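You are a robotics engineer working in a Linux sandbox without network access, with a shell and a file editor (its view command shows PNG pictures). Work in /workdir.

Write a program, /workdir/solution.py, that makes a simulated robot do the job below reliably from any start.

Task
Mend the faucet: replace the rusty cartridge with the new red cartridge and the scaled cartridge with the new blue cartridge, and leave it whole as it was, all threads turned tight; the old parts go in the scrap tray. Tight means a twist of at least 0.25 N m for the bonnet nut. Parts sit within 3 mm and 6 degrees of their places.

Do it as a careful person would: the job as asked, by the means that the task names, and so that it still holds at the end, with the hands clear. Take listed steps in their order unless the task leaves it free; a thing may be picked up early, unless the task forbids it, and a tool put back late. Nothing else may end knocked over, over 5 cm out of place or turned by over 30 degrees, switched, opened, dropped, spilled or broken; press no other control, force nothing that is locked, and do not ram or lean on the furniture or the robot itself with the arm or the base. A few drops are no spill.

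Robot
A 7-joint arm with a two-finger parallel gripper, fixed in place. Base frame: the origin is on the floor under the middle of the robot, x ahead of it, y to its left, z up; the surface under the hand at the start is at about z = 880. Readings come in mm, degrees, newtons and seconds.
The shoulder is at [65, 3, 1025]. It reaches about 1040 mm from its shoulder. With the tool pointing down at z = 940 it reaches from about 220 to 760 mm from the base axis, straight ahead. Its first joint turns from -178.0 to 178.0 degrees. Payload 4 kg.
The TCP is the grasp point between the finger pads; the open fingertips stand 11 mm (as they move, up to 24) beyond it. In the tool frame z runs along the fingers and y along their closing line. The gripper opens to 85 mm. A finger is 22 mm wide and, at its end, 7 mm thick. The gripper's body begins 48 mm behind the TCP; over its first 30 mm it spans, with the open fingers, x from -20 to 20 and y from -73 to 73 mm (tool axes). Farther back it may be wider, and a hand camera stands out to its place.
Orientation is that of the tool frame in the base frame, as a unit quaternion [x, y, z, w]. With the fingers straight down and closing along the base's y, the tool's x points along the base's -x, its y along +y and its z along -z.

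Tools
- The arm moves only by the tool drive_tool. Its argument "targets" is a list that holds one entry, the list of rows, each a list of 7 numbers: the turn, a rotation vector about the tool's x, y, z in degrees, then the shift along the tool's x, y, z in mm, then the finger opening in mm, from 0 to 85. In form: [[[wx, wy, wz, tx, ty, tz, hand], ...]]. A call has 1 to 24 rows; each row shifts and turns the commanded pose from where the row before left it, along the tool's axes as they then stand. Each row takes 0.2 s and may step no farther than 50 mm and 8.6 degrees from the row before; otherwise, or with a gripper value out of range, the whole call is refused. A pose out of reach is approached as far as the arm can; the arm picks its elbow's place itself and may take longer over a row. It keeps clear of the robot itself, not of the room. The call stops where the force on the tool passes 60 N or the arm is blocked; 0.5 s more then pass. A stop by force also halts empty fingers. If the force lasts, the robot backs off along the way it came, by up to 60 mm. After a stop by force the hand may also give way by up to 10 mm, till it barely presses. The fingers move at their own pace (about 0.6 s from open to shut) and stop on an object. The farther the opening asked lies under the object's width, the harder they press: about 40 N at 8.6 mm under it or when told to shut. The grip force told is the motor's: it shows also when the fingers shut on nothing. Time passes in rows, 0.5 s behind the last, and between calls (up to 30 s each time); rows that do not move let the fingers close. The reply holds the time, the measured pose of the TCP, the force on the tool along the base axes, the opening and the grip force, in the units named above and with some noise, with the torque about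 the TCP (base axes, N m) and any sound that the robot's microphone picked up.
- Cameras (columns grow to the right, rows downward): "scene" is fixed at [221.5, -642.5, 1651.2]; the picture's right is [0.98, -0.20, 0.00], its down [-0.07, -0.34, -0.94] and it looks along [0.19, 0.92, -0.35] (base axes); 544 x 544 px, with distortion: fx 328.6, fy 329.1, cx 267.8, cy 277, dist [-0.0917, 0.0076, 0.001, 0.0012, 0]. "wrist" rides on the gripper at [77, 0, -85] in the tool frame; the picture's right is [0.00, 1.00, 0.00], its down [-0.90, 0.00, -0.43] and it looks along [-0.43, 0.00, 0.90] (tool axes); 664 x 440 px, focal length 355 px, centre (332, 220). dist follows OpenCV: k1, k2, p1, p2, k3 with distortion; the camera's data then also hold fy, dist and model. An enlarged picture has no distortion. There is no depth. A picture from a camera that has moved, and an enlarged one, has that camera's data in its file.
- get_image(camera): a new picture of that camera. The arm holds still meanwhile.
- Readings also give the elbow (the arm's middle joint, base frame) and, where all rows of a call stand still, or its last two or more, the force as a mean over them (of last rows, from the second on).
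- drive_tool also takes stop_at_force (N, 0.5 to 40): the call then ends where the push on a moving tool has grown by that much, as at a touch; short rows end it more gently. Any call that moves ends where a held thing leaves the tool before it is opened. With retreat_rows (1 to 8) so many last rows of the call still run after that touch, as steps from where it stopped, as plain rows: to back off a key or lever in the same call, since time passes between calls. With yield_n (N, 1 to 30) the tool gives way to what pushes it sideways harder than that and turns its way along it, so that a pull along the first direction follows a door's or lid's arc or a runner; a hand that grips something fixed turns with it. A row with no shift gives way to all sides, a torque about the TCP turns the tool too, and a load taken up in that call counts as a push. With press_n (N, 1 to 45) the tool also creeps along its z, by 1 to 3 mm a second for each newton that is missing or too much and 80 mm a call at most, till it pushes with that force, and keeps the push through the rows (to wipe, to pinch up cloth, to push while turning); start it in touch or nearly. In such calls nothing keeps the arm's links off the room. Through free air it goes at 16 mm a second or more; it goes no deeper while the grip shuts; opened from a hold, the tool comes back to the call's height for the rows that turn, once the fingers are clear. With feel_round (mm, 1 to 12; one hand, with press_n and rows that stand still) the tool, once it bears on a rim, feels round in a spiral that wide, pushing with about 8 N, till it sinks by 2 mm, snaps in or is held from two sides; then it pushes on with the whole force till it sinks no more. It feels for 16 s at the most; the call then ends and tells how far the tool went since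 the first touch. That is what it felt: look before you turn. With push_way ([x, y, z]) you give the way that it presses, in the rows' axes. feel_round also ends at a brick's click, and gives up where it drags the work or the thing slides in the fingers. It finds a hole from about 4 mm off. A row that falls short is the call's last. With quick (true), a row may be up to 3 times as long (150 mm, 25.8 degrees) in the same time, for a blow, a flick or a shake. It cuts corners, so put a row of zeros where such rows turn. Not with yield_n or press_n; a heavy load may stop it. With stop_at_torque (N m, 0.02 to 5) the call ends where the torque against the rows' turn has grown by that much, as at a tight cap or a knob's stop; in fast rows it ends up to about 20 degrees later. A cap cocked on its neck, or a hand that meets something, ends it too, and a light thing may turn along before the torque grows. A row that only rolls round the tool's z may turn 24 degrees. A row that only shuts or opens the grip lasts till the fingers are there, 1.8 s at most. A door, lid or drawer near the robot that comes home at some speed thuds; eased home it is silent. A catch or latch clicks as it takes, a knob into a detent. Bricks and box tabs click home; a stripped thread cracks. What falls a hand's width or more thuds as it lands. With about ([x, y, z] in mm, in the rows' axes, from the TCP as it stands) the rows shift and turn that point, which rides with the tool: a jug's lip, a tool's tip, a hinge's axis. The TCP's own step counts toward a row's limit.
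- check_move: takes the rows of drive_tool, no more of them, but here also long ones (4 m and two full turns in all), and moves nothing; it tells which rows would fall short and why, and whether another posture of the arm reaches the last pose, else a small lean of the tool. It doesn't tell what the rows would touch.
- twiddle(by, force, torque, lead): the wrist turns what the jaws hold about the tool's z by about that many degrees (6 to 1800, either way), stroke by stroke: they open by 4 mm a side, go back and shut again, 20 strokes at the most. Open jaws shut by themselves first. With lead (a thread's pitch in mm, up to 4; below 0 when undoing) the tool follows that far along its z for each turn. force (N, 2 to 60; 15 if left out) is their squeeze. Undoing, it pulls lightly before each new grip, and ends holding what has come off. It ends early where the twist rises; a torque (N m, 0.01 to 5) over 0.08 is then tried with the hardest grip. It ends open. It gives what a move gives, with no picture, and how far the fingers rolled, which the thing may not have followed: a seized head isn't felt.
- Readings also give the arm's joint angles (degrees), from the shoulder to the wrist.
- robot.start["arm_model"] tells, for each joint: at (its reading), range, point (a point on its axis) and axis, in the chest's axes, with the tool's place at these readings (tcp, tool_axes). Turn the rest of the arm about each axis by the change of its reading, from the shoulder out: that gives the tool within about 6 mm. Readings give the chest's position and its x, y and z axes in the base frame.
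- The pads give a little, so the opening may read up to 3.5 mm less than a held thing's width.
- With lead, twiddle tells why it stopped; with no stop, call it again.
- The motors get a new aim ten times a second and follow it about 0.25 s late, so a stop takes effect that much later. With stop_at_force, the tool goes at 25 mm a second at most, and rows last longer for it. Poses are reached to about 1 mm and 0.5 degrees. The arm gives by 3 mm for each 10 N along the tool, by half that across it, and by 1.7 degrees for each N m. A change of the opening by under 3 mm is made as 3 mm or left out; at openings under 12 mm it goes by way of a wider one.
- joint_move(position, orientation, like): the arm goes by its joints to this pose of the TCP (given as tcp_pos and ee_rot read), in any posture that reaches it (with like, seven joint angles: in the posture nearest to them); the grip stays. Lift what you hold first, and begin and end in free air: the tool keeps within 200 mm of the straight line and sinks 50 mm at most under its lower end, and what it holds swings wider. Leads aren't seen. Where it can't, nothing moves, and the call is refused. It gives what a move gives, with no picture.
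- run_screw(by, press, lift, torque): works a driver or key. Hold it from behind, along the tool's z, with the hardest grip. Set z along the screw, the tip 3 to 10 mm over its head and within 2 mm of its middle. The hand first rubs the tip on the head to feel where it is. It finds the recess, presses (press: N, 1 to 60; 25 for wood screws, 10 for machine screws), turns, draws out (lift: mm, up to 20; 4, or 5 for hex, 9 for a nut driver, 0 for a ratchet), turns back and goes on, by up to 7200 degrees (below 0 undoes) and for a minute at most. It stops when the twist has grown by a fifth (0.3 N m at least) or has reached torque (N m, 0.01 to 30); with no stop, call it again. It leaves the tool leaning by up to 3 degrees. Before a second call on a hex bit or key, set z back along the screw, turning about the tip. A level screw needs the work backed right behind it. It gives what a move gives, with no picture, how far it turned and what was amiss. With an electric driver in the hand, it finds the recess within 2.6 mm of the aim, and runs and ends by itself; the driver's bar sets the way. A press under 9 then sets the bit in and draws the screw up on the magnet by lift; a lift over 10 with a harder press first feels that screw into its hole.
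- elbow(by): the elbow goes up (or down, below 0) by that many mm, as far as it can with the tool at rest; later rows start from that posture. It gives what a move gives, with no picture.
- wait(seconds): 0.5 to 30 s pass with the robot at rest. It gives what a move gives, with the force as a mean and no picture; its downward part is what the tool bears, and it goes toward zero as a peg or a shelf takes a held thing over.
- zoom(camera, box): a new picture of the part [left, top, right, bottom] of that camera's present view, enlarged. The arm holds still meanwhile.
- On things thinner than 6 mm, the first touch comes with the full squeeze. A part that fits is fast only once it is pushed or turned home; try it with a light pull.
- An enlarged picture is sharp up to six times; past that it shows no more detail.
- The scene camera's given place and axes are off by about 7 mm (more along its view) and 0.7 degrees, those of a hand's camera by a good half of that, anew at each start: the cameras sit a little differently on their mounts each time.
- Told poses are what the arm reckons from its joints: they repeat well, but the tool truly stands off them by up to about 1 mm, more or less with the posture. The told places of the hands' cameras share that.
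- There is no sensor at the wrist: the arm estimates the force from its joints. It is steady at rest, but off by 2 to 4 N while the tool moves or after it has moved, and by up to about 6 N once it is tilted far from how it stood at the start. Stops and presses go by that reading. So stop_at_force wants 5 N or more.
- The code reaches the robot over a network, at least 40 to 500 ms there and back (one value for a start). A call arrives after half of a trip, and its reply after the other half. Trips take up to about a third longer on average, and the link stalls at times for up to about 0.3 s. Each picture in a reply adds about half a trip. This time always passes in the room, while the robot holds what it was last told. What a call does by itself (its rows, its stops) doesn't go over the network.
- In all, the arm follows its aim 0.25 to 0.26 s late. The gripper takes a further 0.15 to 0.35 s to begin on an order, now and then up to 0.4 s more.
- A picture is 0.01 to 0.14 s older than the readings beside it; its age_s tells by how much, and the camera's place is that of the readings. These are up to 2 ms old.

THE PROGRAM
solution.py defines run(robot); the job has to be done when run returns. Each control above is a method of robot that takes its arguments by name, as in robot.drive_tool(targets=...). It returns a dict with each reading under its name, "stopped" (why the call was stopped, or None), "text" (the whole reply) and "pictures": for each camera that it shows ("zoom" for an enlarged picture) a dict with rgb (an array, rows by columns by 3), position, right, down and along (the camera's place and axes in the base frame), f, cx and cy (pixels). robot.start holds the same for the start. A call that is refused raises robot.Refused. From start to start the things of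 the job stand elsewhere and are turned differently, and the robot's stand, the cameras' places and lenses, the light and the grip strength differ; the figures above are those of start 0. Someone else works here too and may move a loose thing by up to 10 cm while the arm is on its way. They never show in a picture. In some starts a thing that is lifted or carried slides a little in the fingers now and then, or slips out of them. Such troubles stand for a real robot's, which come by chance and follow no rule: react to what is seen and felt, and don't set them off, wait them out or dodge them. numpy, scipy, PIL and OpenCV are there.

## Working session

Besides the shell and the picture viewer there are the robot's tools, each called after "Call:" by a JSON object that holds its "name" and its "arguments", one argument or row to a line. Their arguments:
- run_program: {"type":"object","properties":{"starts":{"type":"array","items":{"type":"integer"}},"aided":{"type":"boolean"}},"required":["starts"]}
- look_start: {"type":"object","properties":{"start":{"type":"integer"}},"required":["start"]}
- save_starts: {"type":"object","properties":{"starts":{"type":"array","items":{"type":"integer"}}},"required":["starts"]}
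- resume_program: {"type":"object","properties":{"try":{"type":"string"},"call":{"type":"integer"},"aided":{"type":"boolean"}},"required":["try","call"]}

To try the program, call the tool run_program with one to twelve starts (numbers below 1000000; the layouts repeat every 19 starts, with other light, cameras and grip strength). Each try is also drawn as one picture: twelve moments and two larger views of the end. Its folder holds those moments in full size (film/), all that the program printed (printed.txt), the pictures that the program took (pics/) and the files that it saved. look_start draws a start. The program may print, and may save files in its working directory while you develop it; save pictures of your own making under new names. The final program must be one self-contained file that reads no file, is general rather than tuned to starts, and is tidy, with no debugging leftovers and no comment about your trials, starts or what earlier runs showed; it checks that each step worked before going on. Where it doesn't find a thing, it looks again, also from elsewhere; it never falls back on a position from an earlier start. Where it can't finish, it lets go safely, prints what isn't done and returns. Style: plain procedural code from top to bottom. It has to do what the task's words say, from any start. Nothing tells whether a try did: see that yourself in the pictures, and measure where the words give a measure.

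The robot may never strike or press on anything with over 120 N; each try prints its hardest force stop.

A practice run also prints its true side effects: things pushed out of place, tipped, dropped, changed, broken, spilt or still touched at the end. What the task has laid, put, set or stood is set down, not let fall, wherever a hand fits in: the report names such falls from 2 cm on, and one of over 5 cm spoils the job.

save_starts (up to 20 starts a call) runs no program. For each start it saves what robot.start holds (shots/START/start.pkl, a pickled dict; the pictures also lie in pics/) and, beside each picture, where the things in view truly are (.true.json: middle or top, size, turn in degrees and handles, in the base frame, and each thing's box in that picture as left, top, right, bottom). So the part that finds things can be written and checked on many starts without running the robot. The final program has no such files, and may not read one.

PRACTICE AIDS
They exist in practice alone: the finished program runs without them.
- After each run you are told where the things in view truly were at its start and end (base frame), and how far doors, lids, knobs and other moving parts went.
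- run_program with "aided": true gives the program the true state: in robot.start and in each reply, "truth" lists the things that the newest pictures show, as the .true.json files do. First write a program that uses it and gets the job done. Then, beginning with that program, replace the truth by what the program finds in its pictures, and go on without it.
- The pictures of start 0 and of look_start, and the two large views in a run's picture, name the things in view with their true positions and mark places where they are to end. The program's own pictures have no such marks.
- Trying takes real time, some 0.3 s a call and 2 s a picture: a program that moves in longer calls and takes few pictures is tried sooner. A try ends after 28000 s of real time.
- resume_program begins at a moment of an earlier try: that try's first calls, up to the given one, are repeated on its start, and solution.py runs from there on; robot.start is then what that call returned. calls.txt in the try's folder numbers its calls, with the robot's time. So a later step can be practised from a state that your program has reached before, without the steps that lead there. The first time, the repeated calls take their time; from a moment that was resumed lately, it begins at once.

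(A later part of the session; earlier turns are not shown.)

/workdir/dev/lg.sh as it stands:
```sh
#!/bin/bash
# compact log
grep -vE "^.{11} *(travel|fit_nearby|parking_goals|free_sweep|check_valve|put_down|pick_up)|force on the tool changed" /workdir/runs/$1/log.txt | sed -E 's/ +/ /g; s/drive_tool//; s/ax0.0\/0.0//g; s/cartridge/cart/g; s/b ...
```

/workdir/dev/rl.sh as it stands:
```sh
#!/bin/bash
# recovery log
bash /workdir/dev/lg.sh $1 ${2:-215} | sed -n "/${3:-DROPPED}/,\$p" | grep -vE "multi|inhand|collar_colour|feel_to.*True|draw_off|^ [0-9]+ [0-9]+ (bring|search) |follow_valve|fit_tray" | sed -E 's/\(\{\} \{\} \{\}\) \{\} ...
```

Call:
{"name": "run_program", "arguments": {
  "starts": [4,5,6,7,18],
  "aided": true
}}

```text
start 4: the program ran to its end; ended at 1175 s after 744 calls; force stops 0; side effects: none; picture: runs/036_start4/film.png
truly, at the start (base frame, mm): red cartridge middle [334.0, -57.0, 915.0], turned -166.0 degrees; blue cartridge middle [256.0, -167.0, 915.0], turned -114.0 degrees; bonnet nut middle [535.0, -287.0, 970.0], turned 135.0 degrees; hot lever handle middle [550.0, -303.0, 1009.0], turned 135.0 degrees; bonnet nut middle [391.0, -144.0, 970.0], turned 135.0 degrees; cold lever handle middle [376.0, -128.0, 1009.0], turned 135.0 degrees; rusty cartridge middle [535.0, -287.0, 979.0], turned 135.0 degrees; faucet scrap top [662.0, -354.0, 884.0], turned 117.0 degrees; copper pipe piece middle [168.0, -338.0, 887.0], turned 38.0 degrees; copper pipe piece middle [231.0, -373.0, 887.0], turned 49.0 degrees; tool battery middle [333.0, -509.0, 910.0], turned -62.0 degrees; faucet stand middle [474.0, -205.0, 985.0], turned 135.0 degrees
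truly, at the end (base frame, mm): red cartridge middle [334.0, -57.0, 915.0], turned -166.0 degrees; bonnet nut middle [535.0, -287.0, 970.0], turned 135.0 degrees; hot lever handle middle [551.0, -303.0, 1009.0], turned 135.0 degrees; bonnet nut middle [391.0, -144.0, 970.0], turned 163.0 degrees; cold lever handle middle [375.0, -129.0, 1009.0], turned 136.0 degrees; scaled cartridge middle [623.0, -356.0, 919.0], turned 141.0 degrees; faucet scrap top [662.0, -354.0, 884.0], turned 117.0 degrees; faucet stand middle [474.0, -205.0, 985.0], turned 135.0 degrees; copper pipe piece middle [231.0, -373.0, 887.0], turned 49.0 degrees; copper pipe piece middle [168.0, -338.0, 887.0], turned 38.0 degrees; tool battery middle [333.0, -509.0, 910.0], turned -62.0 degrees; scrap tray middle [662.0, -354.0, 895.0], turned 117.0 degrees
truly, parts that move: drain drawer slides from 0 (shut) to 344 (open) mm: 0 at the start, 0 to 0 on the way, 0 at the end; tape drawer slides from 0 (shut) to 344 (open) mm: 0 at the start, 0 to 0 on the way, 0 at the end
232 Trying again: dropped cold bonnet nut.
309 Trying again: dropped scaled cartridge.
450 Trying again: dropped blue cartridge.
544 Trying again: dropped cold bonnet nut.
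743 Not finished: side done.

start 5: the program ran to its end; ended at 964 s after 656 calls; force stops 0; side effects: none; picture: runs/036_start5/film.png
truly, at the start (base frame, mm): red cartridge middle [657.0, 308.0, 915.0], turned -166.0 degrees; blue cartridge middle [263.0, 155.0, 915.0], turned 108.0 degrees; bonnet nut middle [582.0, 225.0, 970.0], turned -180.0 degrees; hot lever handle middle [603.0, 225.0, 1009.0], turned -180.0 degrees; bonnet nut middle [378.0, 225.0, 970.0], turned -180.0 degrees; cold lever handle middle [357.0, 225.0, 1009.0], turned -180.0 degrees; scaled cartridge middle [378.0, 225.0, 979.0], turned -180.0 degrees; faucet scrap top [725.0, 156.0, 884.0], turned -179.0 degrees; copper pipe piece middle [427.0, -50.0, 887.0], turned 94.0 degrees; copper pipe piece middle [358.0, -70.0, 887.0], turned 83.0 degrees; faucet stand middle [480.0, 240.0, 985.0], turned -180.0 degrees; tool battery middle [595.0, -75.0, 910.0], turned -17.0 degrees; tool battery middle [720.0, -100.0, 910.0], turned 9.0 degrees; scrap tray middle [725.0, 156.0, 895.0], turned -179.0 degrees
truly, at the end (base frame, mm): blue cartridge middle [263.0, 155.0, 915.0], turned 108.0 degrees; bonnet nut middle [582.0, 225.0, 970.0], turned 165.0 degrees; hot lever handle middle [603.0, 225.0, 1009.0], turned 179.0 degrees; bonnet nut middle [378.0, 225.0, 970.0], turned -180.0 degrees; cold lever handle middle [357.0, 225.0, 1009.0], turned -180.0 degrees; rusty cartridge middle [707.0, 122.0, 919.0], turned 159.0 degrees; faucet scrap top [725.0, 156.0, 884.0], turned -179.0 degrees; faucet stand middle [480.0, 240.0, 985.0], turned -180.0 degrees; scrap tray middle [725.0, 156.0, 895.0], turned -179.0 degrees; tool battery middle [595.0,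 -75.0, 910.0], turned -17.0 degrees; drain drawer middle [604.0, 226.0, 761.0], slid to 0.0 (shut 0.0, open 344.0); copper pipe piece middle [427.0, -50.0, 887.0], turned 94.0 degrees; copper coupling middle [796.0, 25.0, 896.0], turned 25.0 degrees; tool battery middle [720.0, -100.0, 910.0], turned 9.0 degrees; copper pipe piece middle [358.0, -70.0, 887.0], turned 83.0 degrees
truly, parts that move: drain drawer slides from 0 (shut) to 344 (open) mm: 0 at the start, 0 to 0 on the way, 0 at the end; tape drawer slides from 0 (shut) to 344 (open) mm: 0 at the start, 0 to 0 on the way, 0 at the end
281 Trying again: dropped red cartridge.
369 Trying again: dropped hot bonnet nut.
586 Trying again: dropped hot handle.
655 Not finished: side done.

start 6: the program ran to its end; ended at 1200 s after 723 calls; force stops 0; side effects: none; picture: runs/036_start6/film.png
truly, at the start (base frame, mm): red cartridge middle [241.0, -84.0, 915.0], turned 93.0 degrees; blue cartridge middle [299.0, -7.0, 915.0], turned 173.0 degrees; bonnet nut middle [535.0, -217.0, 970.0], turned 135.0 degrees; hot lever handle middle [550.0, -232.0, 1009.0], turned 135.0 degrees; bonnet nut middle [391.0, -73.0, 970.0], turned 135.0 degrees; cold lever handle middle [376.0, -58.0, 1009.0], turned 135.0 degrees; rusty cartridge middle [535.0, -217.0, 979.0], turned 135.0 degrees; faucet scrap top [590.0, -373.0, 884.0], turned 148.0 degrees; faucet stand middle [474.0, -134.0, 985.0], turned 135.0 degrees; copper pipe piece middle [231.0, -302.0, 887.0], turned 49.0 degrees; copper pipe piece middle [168.0, -267.0, 887.0], turned 38.0 degrees
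truly, at the end (base frame, mm): red cartridge middle [535.0, -217.0, 979.0], turned 134.0 degrees; blue cartridge middle [299.0, -7.0, 915.0], turned 173.0 degrees; bonnet nut middle [372.0, -279.0, 902.0], turned 165.0 degrees; hot lever handle middle [466.0, -316.0, 894.0], turned 134.0 degrees; bonnet nut middle [391.0, -73.0, 970.0], turned 135.0 degrees; cold lever handle middle [376.0, -58.0, 1009.0], turned 135.0 degrees; rusty cartridge middle [596.0, -333.0, 919.0], turned 120.0 degrees; scaled cartridge middle [391.0, -73.0, 979.0], turned 135.0 degrees; tool battery middle [333.0, -438.0, 910.0], turned -62.0 degrees; faucet stand middle [474.0, -134.0, 985.0], turned 135.0 degrees; copper pipe piece middle [231.0, -302.0, 887.0], turned 49.0 degrees; copper pipe piece middle [168.0, -267.0, 887.0], turned 38.0 degrees; scrap tray middle [590.0, -373.0, 895.0], turned 148.0 degrees; tool battery middle [403.0, -544.0, 910.0], turned -36.0 degrees; thirty amp fuse middle [495.0, -625.0, 887.0], turned -13.0 degrees; thread tape spool middle [607.0, -591.0, 888.0], turned 18.0 degrees
truly, parts that move: drain drawer slides from 0 (shut) to 344 (open) mm: 0 at the start, 0 to 0 on the way, 0 at the end; tape drawer slides from 0 (shut) to 344 (open) mm: 0 at the start, 0 to 0 on the way, 0 at the end
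123 Trying again: dropped hot handle.
314 Trying again: dropped red cartridge.
399 Trying again: dropped hot bonnet nut.
507 Trying again: the fingers met something on their way round the hot bonnet nut.
593 Trying again: the fingers met something on their way round the hot bonnet nut.
609 Trying again: the fingers met something on their way round the hot bonnet nut.
628 Trying again: the fingers met something on their way round the hot bonnet nut.
703 Trying again: the fingers met something on their way round the hot bonnet nut.
722 Trying again: the fingers met something on their way round the hot bonnet nut.
722 Not finished: the hot bonnet nut could not be brought to its place.

start 7: the program ran to its end; ended at 774 s after 419 calls; force stops 0; side effects: none; picture: runs/036_start7/film.png
truly, at the start (base frame, mm): red cartridge middle [244.0, 300.0, 915.0], turned -147.0 degrees; blue cartridge middle [371.0, 146.0, 915.0], turned 45.0 degrees; bonnet nut middle [532.0, 275.0, 970.0], turned -180.0 degrees; hot lever handle middle [553.0, 275.0, 1009.0], turned -180.0 degrees; bonnet nut middle [328.0, 275.0, 970.0], turned -180.0 degrees; cold lever handle middle [307.0, 275.0, 1009.0], turned -180.0 degrees; rusty cartridge middle [532.0, 275.0, 979.0], turned -180.0 degrees; faucet scrap top [647.0, 190.0, 884.0], turned -176.0 degrees; copper pipe piece middle [377.0, 0.0, 887.0], turned 94.0 degrees; copper pipe piece middle [308.0, -20.0, 887.0], turned 83.0 degrees; tool battery middle [545.0, -25.0, 910.0], turned -17.0 degrees; faucet stand middle [430.0, 290.0, 985.0], turned -180.0 degrees; tool battery middle [670.0, -50.0, 910.0], turned 9.0 degrees; scrap tray middle [647.0, 190.0, 895.0], turned -176.0 degrees
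truly, at the end (base frame, mm): blue cartridge middle [371.0, 146.0, 915.0], turned 45.0 degrees; bonnet nut middle [532.0, 275.0, 970.0], turned -146.0 degrees; hot lever handle middle [553.0, 275.0, 1009.0], turned 179.0 degrees; bonnet nut middle [328.0, 275.0, 970.0], turned -180.0 degrees; cold lever handle middle [307.0, 275.0, 1009.0], turned -180.0 degrees; rusty cartridge middle [630.0, 155.0, 919.0], turned 159.0 degrees; faucet scrap top [647.0, 190.0, 884.0], turned -176.0 degrees; faucet stand middle [430.0, 291.0, 985.0], turned -180.0 degrees; scrap tray middle [647.0, 190.0, 895.0], turned -176.0 degrees; tool battery middle [545.0, -25.0, 910.0], turned -17.0 degrees; copper pipe piece middle [377.0, 0.0, 887.0], turned 94.0 degrees; copper coupling middle [746.0, 75.0, 896.0], turned 25.0 degrees; tool battery middle [670.0, -50.0, 910.0], turned 9.0 degrees; copper pipe piece middle [308.0, -20.0, 887.0], turned 83.0 degrees
truly, parts that move: drain drawer slides from 0 (shut) to 344 (open) mm: 0 at the start, 0 to 0 on the way, 0 at the end
418 Not finished: side done.

start 18: the program ran to its end; ended at 943 s after 598 calls; force stops 0; side effects: none; picture: runs/036_start18/film.png
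truly, at the start (base frame, mm): red cartridge middle [497.0, 446.0, 915.0], turned -26.0 degrees; blue cartridge middle [506.0, 204.0, 915.0], turned -36.0 degrees; bonnet nut middle [582.0, 325.0, 970.0], turned -180.0 degrees; hot lever handle middle [603.0, 325.0, 1009.0], turned -180.0 degrees; bonnet nut middle [378.0, 325.0, 970.0], turned -180.0 degrees; cold lever handle middle [357.0, 325.0, 1009.0], turned -180.0 degrees; faucet scrap top [733.0, 319.0, 884.0], turned 153.0 degrees
truly, at the end (base frame, mm): red cartridge middle [497.0, 446.0, 915.0], turned -26.0 degrees; bonnet nut middle [582.0, 325.0, 970.0], turned -180.0 degrees; hot lever handle middle [603.0, 325.0, 1009.0], turned -180.0 degrees; bonnet nut middle [378.0, 325.0, 970.0], turned 168.0 degrees; cold lever handle middle [357.0, 325.0, 1010.0], turned -180.0 degrees; scaled cartridge middle [716.0, 330.0, 919.0], turned 122.0 degrees; faucet scrap top [733.0, 319.0, 884.0], turned 153.0 degrees; faucet stand middle [480.0, 340.0, 985.0], turned -180.0 degrees; copper pipe piece middle [427.0, 50.0, 887.0], turned 94.0 degrees; copper pipe piece middle [358.0, 30.0, 887.0], turned 83.0 degrees; tool battery middle [595.0, 25.0, 910.0], turned -17.0 degrees; drain drawer middle [604.0, 326.0, 761.0], slid to 0.0 (shut 0.0, open 344.0); scrap tray middle [733.0, 319.0, 895.0], turned 153.0 degrees
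truly, parts that move: drain drawer slides from 0 (shut) to 344 (open) mm: 0 at the start, 0 to 0 on the way, 0 at the end; tape drawer slides from 0 (shut) to 344 (open) mm: 0 at the start, 0 to 0 on the way, 0 at the end
220 Trying again: dropped cold bonnet nut.
306 Trying again: the scaled cartridge met something on its way down.
385 Trying again: dropped cold bonnet nut.
597 Not finished: side done.
```

```bash
cd /workdir && ls && cat build.sh && wc -l src/*.py && bash dev/rl.sh 036_start6 220 | tail -60
```

```text
build.sh
dev
old
pics
runs
shots
solution.py
src
start0
v
#!/bin/bash
cd /workdir; cat src/[a-z]_*.py "$@" > solution.py; python3 -m pyflakes solution.py 2>/dev/null; python3 -c "import solution"; wc -l solution.py
  157 src/a_head.py
  104 src/b_motion.py
  180 src/c_clear.py
  137 src/d_camera.py
  163 src/e_fit.py
  170 src/f_faucet.py
  390 src/g_find.py
  278 src/h_carry.py
   54 src/i_screw.py
   94 src/z_run.py
 1727 total
 466 738 best_grasp hot nut -> {} p [ 370.44 -319.32 903.2 ] z [ 0. 0. -1.] yaw 75 w 42.8/60 lay True 
 484 761 has_slid hot nut -> False hold [24.65 -0. 0.53] pitch -89.9 | p [ 369.3 -302.98 914.9 ] ax75.4/0.6 T[372.0, -293.0, 913.0] yaw165.0 tilt90 z[887.0, 939.0] 
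 486 765 feel_to [ 368.94 -303.11 896.97] ax74.9/0.3 -> False at [ 369.5 -304. 903. ] F [-1. 1.2 0.5] 
 497 783 fit_anyhow  -> (0.55 [ 376.73 -279.61 901.84] ax-109.0/87.8) mid [ 373.23 -292.12 902.34] z [-0.27 -0.96 0.04] x [-0.01 -0.04 -1. ] cpu4.9
 497 783 identify hot nut [ 372. -291.86 901.4 ] -> True astray T[373.0, -293.0, 902.0] yaw165.0 tilt90 z[875.0, 928.0] cpu5.1
 500 792 best_grasp hot nut -> {} p [ 370.01 -303.6 903.78] z [ 0.2 0.72 -0.67] yaw 74 w 42.8/60 lay False 
 506 803 feel_to [ 370.01 -303.6 903.78] ax74.3/48.0 -> False at [ 370.9 -303.5 924.3] F [-0.8 -1.1 -1.7] 
 507 804 !! pick_up Trouble('the fingers met something on their way round the hot nut')
 507 804 PRINT Trying again: the fingers met something on their way round the hot nut.
 515 820 fit_anyhow  -> (0.45 [ 377.3 -279.18 903.46] ax71.9/86.9) mid [ 373.69 -291.64 902.76] z [-0.28 -0.96 -0.05] x [ 0.02 0.05 -1. ] cpu5.3
 515 820 identify hot nut [ 373.23 -292.12 902.34] -> True astray T[373.0, -293.0, 902.0] yaw165.0 tilt90 z[875.0, 928.0] cpu5.5
 518 830 best_grasp hot nut -> {} p [ 370.48 -302.7 903.35] z [ 0. 0. -1.] yaw 74 w 42.8/60 lay True 
 535 852 has_slid hot nut -> False hold [24.5 0. 0.38] pitch -87.0 | p [ 369.89 -317.07 916.72] ax74.7/2.9 T[372.0, -308.0, 913.0] yaw165.0 tilt87 z[886.0, 940.0] 
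 537 856 feel_to [ 369.03 -317.06 898.05] ax74.9/3.0 -> False at [ 369. -317.7 904.9] F [-1.4 0.4 0.3] 
 552 878 fit_anyhow  -> (0.54 [ 374.67 -295.5 901.83] ax-110.9/89.8) mid [ 371.44 -308.09 901.87] z [-0.25 -0.97 0. ] x [-0. -0. -1.] cpu5.2
 552 878 identify hot nut [ 372.03 -306.01 901.4 ] -> True astray T[371.0, -309.0, 901.0] yaw166.0 tilt90 z[874.0, 927.0] cpu5.4
 555 888 best_grasp hot nut -> {} p [ 368.58 -319.23 902.57] z [ 0. 0. -1.] yaw 76 w 42.8/60 lay True 
 572 910 has_slid hot nut -> False hold [24.64 0. 0.94] pitch -89.6 | p [ 369.62 -302.36 915.93] ax74.8/0.4 T[372.0, -293.0, 914.0] yaw165.0 tilt90 z[888.0, 941.0] 
 574 914 feel_to [ 368.86 -303.08 897.2 ] ax74.7/0.3 -> False at [ 368.6 -303.5 902.4] F [-0.6 1.2 1. ] 
 585 932 fit_anyhow  -> (0.52 [ 375.54 -279.94 901.81] ax-108.2/89.1) mid [ 372.05 -292.46 902.01] z [-0.27 -0.96 0.02] x [-0. -0.01 -1. ] cpu5.1
 585 932 identify hot nut [ 372. -291.86 901.4 ] -> True astray T[372.0, -293.0, 901.0] yaw165.0 tilt90 z[874.0, 927.0] cpu5.3
 587 940 best_grasp hot nut -> {} p [ 368.87 -303.85 903.71] z [ 0.2 0.72 -0.67] yaw 74 w 42.8/60 lay False 
 592 951 feel_to [ 368.87 -303.85 903.71] ax74.4/48.0 -> False at [ 369.1 -304.7 923.5] F [-1.2 0.2 0.2] 
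 593 952 !! pick_up Trouble('the fingers met something on their way round the hot nut')
 593 952 PRINT Trying again: the fingers met something on their way round the hot nut.
 601 968 fit_anyhow  -> (0.44 [ 375.9 -279.28 902.85] ax78.9/87.0) mid [ 372.43 -291.79 902.17] z [-0.27 -0.96 -0.05] x [ 0.01 0.05 -1. ] cpu4.7
 601 968 identify hot nut [ 372.05 -292.46 902.01] -> True astray T[372.0, -293.0, 901.0] yaw165.0 tilt90 z[874.0, 927.0] cpu4.9
 604 976 best_grasp hot nut -> {} p [ 369.35 -302.88 903.4 ] z [ 0.2 0.72 -0.67] yaw 74 w 42.8/60 lay False 
 608 985 feel_to [ 369.35 -302.88 903.4 ] ax74.5/48.0 -> False at [ 368.9 -303.3 924.2] F [-1.8 0.5 -1.7] 
 609 986 !! pick_up Trouble('the fingers met something on their way round the hot nut')
 609 986 PRINT Trying again: the fingers met something on their way round the hot nut.
 617 1002 fit_anyhow  -> (0.44 [ 376.47 -279.3 902.39] ax71.7/87.5) mid [ 372.78 -291.75 901.82] z [-0.28 -0.96 -0.04] x [ 0.01 0.04 -1. ] cpu4.5
 617 1002 identify hot nut [ 372.43 -291.79 902.17] -> True astray T[372.0, -293.0, 901.0] yaw165.0 tilt90 z[874.0, 927.0] cpu4.7
 619 1011 best_grasp hot nut -> {} p [ 369.5 -302.83 903.15] z [ 0.21 0.71 -0.67] yaw 74 w 42.8/60 lay False 
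 627 1023 feel_to [ 369.5 -302.83 903.15] ax73.5/48.0 -> False at [ 369.2 -304.1 923.9] F [-0.9 0. -0.1] 
 628 1024 !! pick_up Trouble('the fingers met something on their way round the hot nut')
 628 1024 PRINT Trying again: the fingers met something on their way round the hot nut.
 637 1041 fit_anyhow  -> (0.39 [ 376.84 -279.39 901.8 ] ax71.9/87.9) mid [ 373.08 -291.82 901.33] z [-0.29 -0.96 -0.04] x [ 0.01 0.03 -1. ] cpu4.8
 637 1041 identify hot nut [ 372.78 -291.75 901.82] -> False lost T[372.0, -293.0, 901.0] yaw165.0 tilt90 z[874.0, 927.0] cpu5.0
 655 1068 changed_spots hot nut -> ((1.2252641 [ 373.48 -293.55 898.05]) (0.3060288 [ 588.48 -298.55 898.05]) (0.29032817 [ 493.48 -263.55 898.05])) 1.23[ 373. -294. 898.] 0.31[ 588. -299. 898.] 0.29[ 493. -264. 898.] 
 664 1084 fit_anyhow  -> (0.53 [ 375.53 -280.11 901.75] ax72.8/90.0) mid [ 372.22 -292.68 901.74] z [-0.25 -0.97 -0. ] x [ 0. 0. -1.] cpu4.9
 664 1084 identify hot nut [ 373.48 -293.55 898.05] -> True astray T[372.0, -293.0, 901.0] yaw165.0 tilt90 z[874.0, 927.0] cpu5.1
 667 1097 best_grasp hot nut -> {} p [ 369.29 -303.81 902.39] z [ 0. 0. -1.] yaw 75 w 42.8/60 lay True 
 682 1117 has_slid hot nut -> False hold [24.67 0. 1.24] pitch -89.9 | p [ 369.53 -288.49 916.15] ax74.7/0.2 T[372.0, -278.0, 914.0] yaw165.0 tilt90 z[888.0, 941.0] 
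 684 1121 feel_to [ 368.93 -288.98 897.67] ax75.0/0.2 -> False at [ 368.5 -289.5 903.1] F [-1.7 1.6 0.7] 
 696 1141 fit_anyhow  -> (0.56 [ 375.69 -265.27 902.5 ] ax-106.7/89.4) mid [ 372.3 -277.82 902.64] z [-0.26 -0.97 0.01] x [-0. -0.01 -1. ] cpu4.8
 696 1141 identify hot nut [ 371.97 -277.72 901.4 ] -> True astray T[372.0, -279.0, 902.0] yaw165.0 tilt90 z[875.0, 928.0] cpu5.1
 698 1149 best_grasp hot nut -> {} p [ 369.23 -289.22 904.38] z [ 0.19 0.72 -0.67] yaw 75 w 42.8/60 lay False 
 702 1159 feel_to [ 369.23 -289.22 904.38] ax74.9/48.0 -> False at [ 368.4 -290.7 912.8] F [-2.7 0.3 -0.8] 
 703 1160 !! pick_up Trouble('the fingers met something on their way round the hot nut')
 703 1160 PRINT Trying again: the fingers met something on their way round the hot nut.
 712 1177 fit_anyhow  -> (0.42 [ 376.01 -264.55 903.28] ax78.5/87.4) mid [ 372.49 -277.05 902.7 ] z [-0.27 -0.96 -0.04] x [ 0.01 0.04 -1. ] cpu4.8
 712 1177 identify hot nut [ 372.3 -277.82 902.64] -> True astray T[372.0, -279.0, 902.0] yaw165.0 tilt90 z[875.0, 928.0] cpu5.0
 715 1185 best_grasp hot nut -> {} p [ 369.37 -288.17 904. ] z [ 0.2 0.72 -0.67] yaw 74 w 42.8/60 lay False 
 721 1197 feel_to [ 369.37 -288.17 904. ] ax74.3/48.0 -> False at [ 370.1 -288.6 913.9] F [-2. -0.7 -0.7] 
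 722 1198 !! pick_up Trouble('the fingers met something on their way round the hot nut')
 722 1198 PRINT Trying again: the fingers met something on their way round the hot nut.
 722 1198 !! bring Trouble('the hot nut could not be brought to its place')
 722 1198 PRINT Not finished: the hot nut could not be brought to its place.
 723 1200 END cpu 157
```

```bash
cd /workdir && cat src/a_head.py src/b_motion.py src/c_clear.py
```

```text
"""Mend the faucet: swap both cartridges, tighten the nuts, put the handles back.

Lengths are in mm and angles in degrees, in the robot's base frame. A hand's yaw is the
direction of the tool's x axis, which is the side that carries the camera. A part has a foot
(the middle of its underside) and axes: z runs up through it, x along its lever or its ports.
"""
import cv2
import numpy as np
from scipy.optimize import least_squares, minimize
from scipy.spatial.transform import Rotation

UP = np.array([0.0, 0.0, 1.0])

# The arm.
SHOULDER = np.array([60.0, 0.0, 1025.0])
UPPER_ARM, FOREARM = 421.0, 314.0
ARM_REACH = 722.0           # shoulder to wrist centre, short of the stretched arm
ARM_FOLDED = 265.0          # the same, short of the folded arm
STRONG_REACH = 460.0        # out to here from the shoulder, the wrist can pull hard upward
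NEAREST = 175.0             # from the first joint's axis to the TCP
HAND_LENGTH = 310.0         # wrist centre to TCP
WRIST_BEND = (15.0, 113.0)  # between forearm and fingers, with a reserve
ROLL_RANGE = 155.0          # of the last joint, with a reserve
TIP = 24.0                  # shut fingertips beyond the TCP

# The faucet. Heights count from the bench.
VALVE_SPACING = 203.2
CAP_HEIGHT = 143.5
CAP_RADIUS = 9.5
STAND = ((140, 57, 8), (140, 40, 46), (126, 29, 62))        # its plates: half length, half width, height
NUT_WIDTH = 42.8
NUT_GRIP = 24.5             # the TCP over the nut's foot
NUT_OPENING = 58.0
THREAD_PITCH = 1.5
THREAD_LENGTH = 4.5
TIGHT_TORQUE = 0.5
TRAY_HALF = (55.0, 75.0)
TRAY_FLOOR = 4.0
TRAY_HEIGHT = 30.0

# Kinds of part: a stack of drums (from, to, radius) with further circles (height, radius) on it,
# the foot's height on the valve, where it can be gripped (the TCP's height, the width there), and
# the ways it may come to rest (a turn about its own z, then a tilt).
SEAT = {'drums': [(0, 25.3, 16.5)], 'circles': [(26, 12.65), (24.3, 11.4)], 'top': 26, 'seated': 64}
CARTRIDGE = {'drums': [(1, 25.6, 11), (25.6, 34.2, 15), (35, 68, 4.75)], 'circles': [(69.2, 3.5), (7.5, 11.25)],
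             'top': 69, 'seated': 64, 'grips': [(61.5, 9.6), (30, 30)],
             'rests': [(0, tilt) for tilt in (0, 20, 40, 60, 81, 100, 120, 140)]}
NUT = {'drums': [(0.8, 25.3, 21.35)], 'circles': [(25.5, 5.5), (0.3, 16.5)],
       'top': 26, 'seated': 77, 'grips': [(NUT_GRIP, NUT_WIDTH)],
       'rests': [(0, tilt) for tilt in (0, 20, 40, 70, 90, 110, 140, 160, 180)]}
HANDLE = {'drums': [(0.6, 24, 14.45)], 'circles': [(27.4, 12), (28.1, CAP_RADIUS), (0.1, 5)],
          'lever': np.array([(15, 6.2, 23), (58.5, 4.6, 23), (58.5, -4.6, 23), (15, -6.2, 23)]),
          'top': 28.5, 'seated': 115, 'grips': [(26, 28.3)],
          'rests': [(0, 0), (0, 20), (90, 20), (180, 20), (-90, 20), (80, 90), (-80, 90), (105, 90), (-105, 90),
                    (0, 155), (0, 178)]}

S = {}                      # latest readings and all that has been found so far


class Trouble(Exception):
    """A step that went wrong."""


# ---------------------------------------------------------------- geometry

def wrap(angle, period=360.0):
    return (angle + period / 2) % period - period / 2


def heading(angle):
    angle = np.radians(angle)
    return np.stack([np.cos(angle), np.sin(angle), 0 * angle], -1)


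def bearing(vector):
    return np.degrees(np.arctan2(vector[1], vector[0]))


def azimuth(point):
    return bearing(point - SHOULDER)


def at_height(point, z):
    return np.array([point[0], point[1], z], float)


def apart(a, b):
    """Distance as seen from above."""
    return float(np.hypot(a[0] - b[0], a[1] - b[1]))


def unit(vector):
    return vector / max(np.linalg.norm(vector), 1e-9)


def turn(rotvec):
    return Rotation.from_rotvec(rotvec, degrees=True).as_matrix()


def angle_between(axes, other):
    return np.degrees(Rotation.from_matrix(axes.T @ other).magnitude())


def swing(a, b):
    """Rotation vector of the shortest turn from direction a to direction b."""
    axis = np.cross(a, b)
    return unit(axis) * np.degrees(np.arctan2(np.linalg.norm(axis), a @ b))


def hand_axes(yaw, lean=(0.0, 0.0, 0.0)):
    """Tool axes for fingers down at this yaw, then leant by a rotation vector."""
    return turn(lean) @ np.column_stack([heading(yaw), heading(yaw - 90), -UP])


def yaw_and_lean(axes):
    lean = swing(-UP, axes[:, 2])
    return bearing(turn(-lean) @ axes[:, 0]), lean


def fingertip(width):
    """How far the fingertips stand beyond the TCP at this opening."""
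    return TIP - 13 * (max(width, 0) / 85) ** 2.4


def ceiling(point, axes):
    """Highest TCP over this point that the arm reaches with these tool axes."""
    wrist = point - HAND_LENGTH * axes[:, 2]
    room = ARM_REACH ** 2 - apart(wrist, SHOULDER) ** 2
    return SHOULDER[2] + np.sign(room) * np.sqrt(abs(room)) + HAND_LENGTH * axes[2, 2]


def forearm(point, axes):
    """The forearm's direction, in the tool's axes, when the elbow is on top."""
    wrist = point - HAND_LENGTH * axes[:, 2] - SHOULDER
    span = np.linalg.norm(wrist)
    bend = np.arccos(np.clip((FOREARM ** 2 + span ** 2 - UPPER_ARM ** 2) / (2 * FOREARM * span), -1, 1))
    slope = np.arcsin(wrist[2] / span) - bend
    return (np.cos(slope) * unit(at_height(wrist, 0)) + np.sin(slope) * UP) @ axes


def last_joint(point, axes):
    return bearing(forearm(point, axes))


def strain(point, axes):
    """How far a pose lies beyond the arm's easy range, in degrees or the like; below zero within it."""
    wrist, arm = point - HAND_LENGTH * axes[:, 2], forearm(point, axes)
    bend = np.degrees(np.arccos(np.clip(arm[2], -1, 1)))
    near = max(NEAREST - min(apart(point, SHOULDER), apart(wrist, SHOULDER)), ARM_FOLDED - np.linalg.norm(wrist - SHOULDER))
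    return max(point[2] - ceiling(point, axes), near / 3, abs(bearing(arm)) - ROLL_RANGE,
               WRIST_BEND[0] - bend, 1.5 * (bend - WRIST_BEND[1]))


def reachable(point, axes):
    return strain(point, axes) <= 0


# ---------------------------------------------------------------- motion

def note(reply):
    S['p'] = np.array(reply['tcp_pos'], float)
    S['R'] = Rotation.from_quat(reply['ee_rot']).as_matrix()
    S['force'] = np.array(reply['force'], float)
    S['width'] = reply['grip_width']
    S['joints'] = np.array(reply['joint angles'], float)
    S['elbow'] = np.array(reply['elbow'], float)
    return reply


def drive(rows, **options):
    """Send rows of turn and shift with the present grip, until they end or are stopped."""
    rows = [[float(x) for x in row] + [float(S['grip'])] for row in rows]
    for first in range(0, len(rows), 24):
        reply = note(S['robot'].drive_tool(targets=[rows[first:first + 24]], **options))
        if S['held'] and S['width'] < S['held']['grasp']['width'] - 5:
            part, S['held'] = S['held'], None
            part.update(place='lost', foot=S['p'])
            raise Trouble(f"the {part['name']} slipped out of the fingers")
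        if reply['stopped']:
            break
    return reply


def rest(rows=2):
    return drive([[0] * 6] * rows)


def poses_between(p0, R0, p1, R1, step=40.0):
    """Poses along a straight line; the hand rolls the way that keeps the last joint in range."""
    (yaw0, lean0), (yaw1, lean1) = yaw_and_lean(R0), yaw_and_lean(R1)
    roll = last_joint(p1, R1) - last_joint(p0, R0) + wrap(azimuth(p1) - azimuth(p0))
    roll += wrap(yaw1 - yaw0 - roll)
    if abs(wrap(roll)) < 10:
        roll = wrap(roll)
    count = int(max(1, np.ceil(np.linalg.norm(p1 - p0) / step),
                    np.ceil((abs(roll) + np.linalg.norm(lean1 - lean0)) / 8.2)))
    return [(p0 + (p1 - p0) * k, hand_axes(yaw0 + roll * k, lean0 + (lean1 - lean0) * k))
            for k in np.arange(1, count + 1) / count]


def follow(poses, **options):
    """Drive through these poses, with further ones put in where a step is too long."""
    rows, p, R = [], S['p'], S['R']
    for goal in poses:
        for q, Q in poses_between(p, R, *goal, step=45.0):
            rows.append([*Rotation.from_matrix(R.T @ Q).as_rotvec(degrees=True), *(R.T @ (q - p))])
            p, R = q, Q
    return drive(rows, **options)


def move(p, R=None, step=30.0, **options):
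    R = S['R'] if R is None else R
    return follow(poses_between(S['p'], S['R'], np.array(p, float), R, step), **options)


def settle(p, R):
    """Take out what error is left from a pose."""
    for _ in range(3):
        if np.linalg.norm(S['p'] - p) < 0.6 and angle_between(S['R'], R) < 0.4:
            break
        move(p, R)


def feel_to(p, R=None, force=7):
    """Move slowly till something is in the way twice at the same place. Tells whether the point was reached."""
    for attempt in range(6):
        before = S['p']
        if not move(p, R, step=4, stop_at_force=force)['stopped']:
            return True
        if attempt and np.linalg.norm(S['p'] - before) < 0.8:
            break
    return False


def roll(angle, rate, lead=0.0, **options):
    """Roll the hand, anticlockwise as seen from above, rising by `lead` a turn. Tells how far, and if it stopped."""
    count = int(np.ceil(abs(angle) / rate))
    before = yaw_and_lean(S['R'])[0]
    reply = drive([[0, 0, -angle / count, 0, 0, -lead * angle / count / 360]] * count, **options)
    return abs(angle / 2 + wrap(yaw_and_lean(S['R'])[0] - before - angle / 2)), bool(reply['stopped'])


def set_grip(opening):
    """Open or shut, wait till the fingers stand, and tell their opening."""
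    S['grip'] = opening
    rest(1)
    for _ in range(5):
        before = S['width']
        rest(2)
        if abs(S['width'] - before) < 0.6:
            break
    return S['width']


def swing_to(p, R):
    """Go there by the joints, into the plain posture with the elbow on top."""
    like = [azimuth(p), 10, 0, 75, 0, 95, last_joint(p, R)]
    note(S['robot'].joint_move(position=[float(x) for x in p], like=[float(x) for x in like],
                               orientation=[float(x) for x in Rotation.from_matrix(R).as_quat()]))


# ---------------------------------------------------------------- keeping clear

def faucet_line():
    return bearing(S['valves']['hot']['seat']['foot'] - S['valves']['cold']['seat']['foot'])


def on_faucet(along, front, height=0.0):
    """A point counted from the middle between the valves: towards the hot one, to the front and up."""
    middle = sum(valve['seat']['foot'] for valve in S['valves'].values()) / 2
    line = faucet_line()
    return at_height(middle, S['bench'] + height) + along * heading(line) + front * heading(line + 90)


def block(a, b, radius, top, bottom=0.0, half_width=0.0):
    """An obstacle: seen from above, all that lies within the radius of a strip from a to b."""
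    along = heading(bearing(b - a))
    return [*(a + b)[:2] / 2, *along[:2], apart(a, b) / 2, half_width, radius, bottom, top]


def rods(shape):
    """The shape as round rods: both ends, in its own axes, and the radius."""
    found = [(low * UP, high * UP, radius) for low, high, radius in shape['drums'][:-1]]
    low, _, radius = shape['drums'][-1]
    found.append((low * UP, shape['top'] * UP, radius))
    if 'lever' in shape:
        found.append((np.array([15, 0, 21]), np.array([58, 0, 22]), 5.0))
    return found


def obstacles(without=()):
    """The faucet, the tray and the parts as blocks, and a wall where the working space ends."""
    bench = S['bench']
    blocks = [block(on_faucet(2 - half, 0), on_faucet(half - 2, 0), 2, bench + top, 0, wide - 2) for half, wide, top in STAND]
    blocks.append(block(on_faucet(655, -500), on_faucet(655, 500), 300, bench + 330))
    blocks.append(block(on_faucet(0, 0), on_faucet(0, 0), 18, bench + 95))
    arch = [on_faucet(0, 42 - 42 * np.cos(angle), 161 + 42 * np.sin(angle)) for angle in np.linspace(0, np.pi, 7)]
    spout = [on_faucet(0, 0, 95)] + arch + [on_faucet(0, 84, 148)]
    blocks += [block(a, b, 9, max(a[2], b[2]) + 8, min(a[2], b[2]) - 8) for a, b in zip(spout, spout[1:])]
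    if S['tray']:
        corners = [in_tray(x * TRAY_HALF[0], y * TRAY_HALF[1]) for x, y in ((1, 1), (1, -1), (-1, -1), (-1, 1))]
        blocks += [block(corners[k - 1], corners[k], 3, bench + TRAY_HEIGHT) for k in range(4)]
    for part in S['parts']:
        if part['place'] not in ('hand', 'lost') and not any(part is other for other in without):
            for start, end, radius in rods(part['shape']):
                a, b = part['foot'] + part['axes'] @ start, part['foot'] + part['axes'] @ end
                bulge = radius * np.hypot(*unit(b - a)[:2])
                blocks.append(block(a, b, max(radius, 9), max(a[2], b[2]) + bulge, min(a[2], b[2]) - bulge))
    return np.array(blocks, np.float32)


def distances(blocks, points):
    """How far each of these points is from the nearest block."""
    x, y, z = np.moveaxis(np.asarray(points, np.float32)[..., None], -2, 0)
    middle_x, middle_y, cos, sin, half_length, half_width, radius, bottom, top = blocks.T
    x, y = x - middle_x, y - middle_y
    along, across = np.abs(x * cos + y * sin) - half_length, np.abs(y * cos - x * sin) - half_width
    beside = np.hypot(np.maximum(along, 0), np.maximum(across, 0)) - radius
    over = np.maximum(bottom - z, z - top)
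    return np.where((beside > 0) & (over > 0), np.hypot(beside, over), np.maximum(beside, over)).min(-1)


def box_points(*ranges, pitch=15):
    """Points on the surface of a box, given by its ranges in x, y and z."""
    steps = [np.linspace(low, high, int(np.ceil(abs(high - low) / pitch)) + 1) for low, high in ranges]
    points = np.stack(np.meshgrid(*steps), -1).reshape(-1, 3)
    return points[(points[..., None] == np.array(ranges)).any((1, 2))]


def hand_points(width):
    """Fingers, body, camera and wrist as points in the tool's axes."""
    tip, inner, outer = fingertip(width), width / 2, 62 + 0.14 * width
    finger = np.vstack([box_points((-11, 11), (inner, inner + 13), (tip, tip), pitch=5),
                        box_points((-11, 11), (inner, inner + 13), (tip - 38, tip - 9)),
                        box_points((-19, 19), (inner + 2, inner + 36), (tip - 60, tip - 38))])
    wrist = 40 * heading(np.arange(0, 360, 24.0)) - np.arange(100, 220, 16)[:, None, None] * UP
    return np.vstack([finger, finger * [1, -1, 1], wrist.reshape(-1, 3),
                      box_points((-20, 20), (-outer, outer), (-100, tip - 60)),
                      box_points((-55, -40), (-15, 15), (-125, -85)),
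                      box_points((45, 99), (-15, 15), (-128, -85)),
                      box_points((38, 82), (-52, 52), (-163, -148))])


def part_points(shape, foot, axes):
    """Points round a part that stands at this pose."""
    points = []
    for start, end, radius in rods(shape):
        ring = radius * heading(np.arange(0, 360, 30.0)) @ turn(swing(UP, unit(end - start))).T
        points += [middle + ring for middle in np.linspace(start, end, 4)]
    return foot + np.vstack(points) @ axes.T


def room(blocks, points, poses, least=-np.inf):
    """The least distance from the blocks of points that ride with the hand; it gives up once that is under `least`."""
    spare = np.inf
    for p, R in poses:
        spare = min(spare, float(distances(blocks, p + points @ R.T).min()))
        if spare < least:
            break
    return spare


def clutter_height(points):
    """How high other people's things stand on the bench at these points."""
    corner, heights = S['clutter']
    return sample(heights, (points - corner)[..., :2] / 4)


def cluttered(points, p, R):
    """How many of the points that ride with the hand are as low as the things under them."""
    points = p + points @ R.T
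    return np.sum(points[:, 2] < S['bench'] + clutter_height(points) - 1)


def route(stops, floor, slanting, step):
    """Poses to rise by, to cross by through these stops no lower than `floor`, and to come down by."""
    line = stops[:1] + [pose for start, end in zip(stops, stops[1:]) for pose in poses_between(*start, *end, step)]
    across = []
    for p, R in line:
        ramps = [end[2] + 0.6 * apart(p, end) for end, _ in (stops[0], stops[-1]) if slanting]
        across.append((at_height(p, min(max(p[2], min([floor] + ramps)), ceiling(p, R))), R))
    return poses_between(*stops[0], *across[0], step), across[1:], poses_between(*across[-1], *stops[-1], step)


def ways_to(p, R, floor):
    """Ways to a pose by some point between, turning all along or just there, each with a cost."""
    start, goal = (S['p'], S['R']), (p, R)
    line = [start] + poses_between(*start, *goal, 14)
    middle, halfway = line[len(line) // 2]
    ways = []
    for shift in level_grid(np.zeros(3), 180, 60).reshape(-1, 3):
        via = middle + shift
        for extra, turns in ((0, [(via, halfway)]), (150, [(via, S['R']), (via, R)])):
            cost, stops = extra + np.linalg.norm(shift), [start, *turns, goal]
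            ways += [(cost + 1.5 * rise + 250 * slanting, (stops, floor + rise, slanting))
                     for rise in range(0, 211, 30) for slanting in (False, True)]
    return sorted(ways, key=lambda way: way[0])


def cross_to(p, R):
    """Go to a pose by the lowest way that is clear, with whatever the hand holds; by feel if it is tight."""
    points = hand_points(S['width'] if S['held'] else max(S['width'], S['grip']))
    if S['held']:
        points = np.vstack([points, part_points(S['held']['shape'], *S['held']['grasp']['hold'])])
    blocks = obstacles()
    wanted = min(15, room(blocks, points, [(S['p'], S['R']), (p, R)]) - 1)
    floor = S['bench'] + 80 - min((points @ R[2]).min(), (points @ S['R'][2]).min())
    if apart(p, S['p']) < 5 and angle_between(R, S['R']) < 15:
        floor = S['bench']
    lowest, allowed = min(p[2], S['p'][2], floor) - 1, max(strain(S['p'], S['R']), strain(p, R), 0) + 5
    merit, best = -np.inf, None
    for cost, way in ways_to(p, R, floor):
        if wanted - cost / 100 <= merit:
            break
        poses = sum(route(*way, 14), [])
        if all(q[2] > lowest and strain(q, Q) < allowed for q, Q in poses):
            least = max(merit + cost / 100, min(wanted, 0) - 3)
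            spare = min(room(blocks, points, poses[::4] + poses, least), wanted)
            if spare >= least and not (way[2] and any(cluttered(points, *pose) for pose in poses)):
                merit, best = spare - cost / 100, way
                care = {'stop_at_force': 12} if spare < 2 else {}
    if not best:
        raise Trouble('there is no clear way for the hand')
    for leg in route(*best, 30):
        if np.linalg.norm(leg[-1][0] - S['p']) > 1 or angle_between(leg[-1][1], S['R']) > 0.5:
            follow(leg, **care)
            if np.linalg.norm(leg[-1][0] - S['p']) > 6:
                raise Trouble('the hand was held up on its way')


def travel(p, R):
    """Go to a pose with the elbow on top, where the joints stay far from their limits."""
    outward = azimuth(S['p'] - HAND_LENGTH * S['R'][:, 2])
    if abs((S['elbow'] - SHOULDER) @ heading(outward + 90)) > 60:
        note(S['robot'].elbow(by=200))
    if abs(S['joints'][0]) > 140 and abs(S['joints'][0] - outward) > 90:
        cross_to(at_height(SHOULDER + 330 * heading(outward), S['bench'] + 380), hand_axes(outward))
        swing_to(S['p'], S['R'])
    cross_to(p, R)
```

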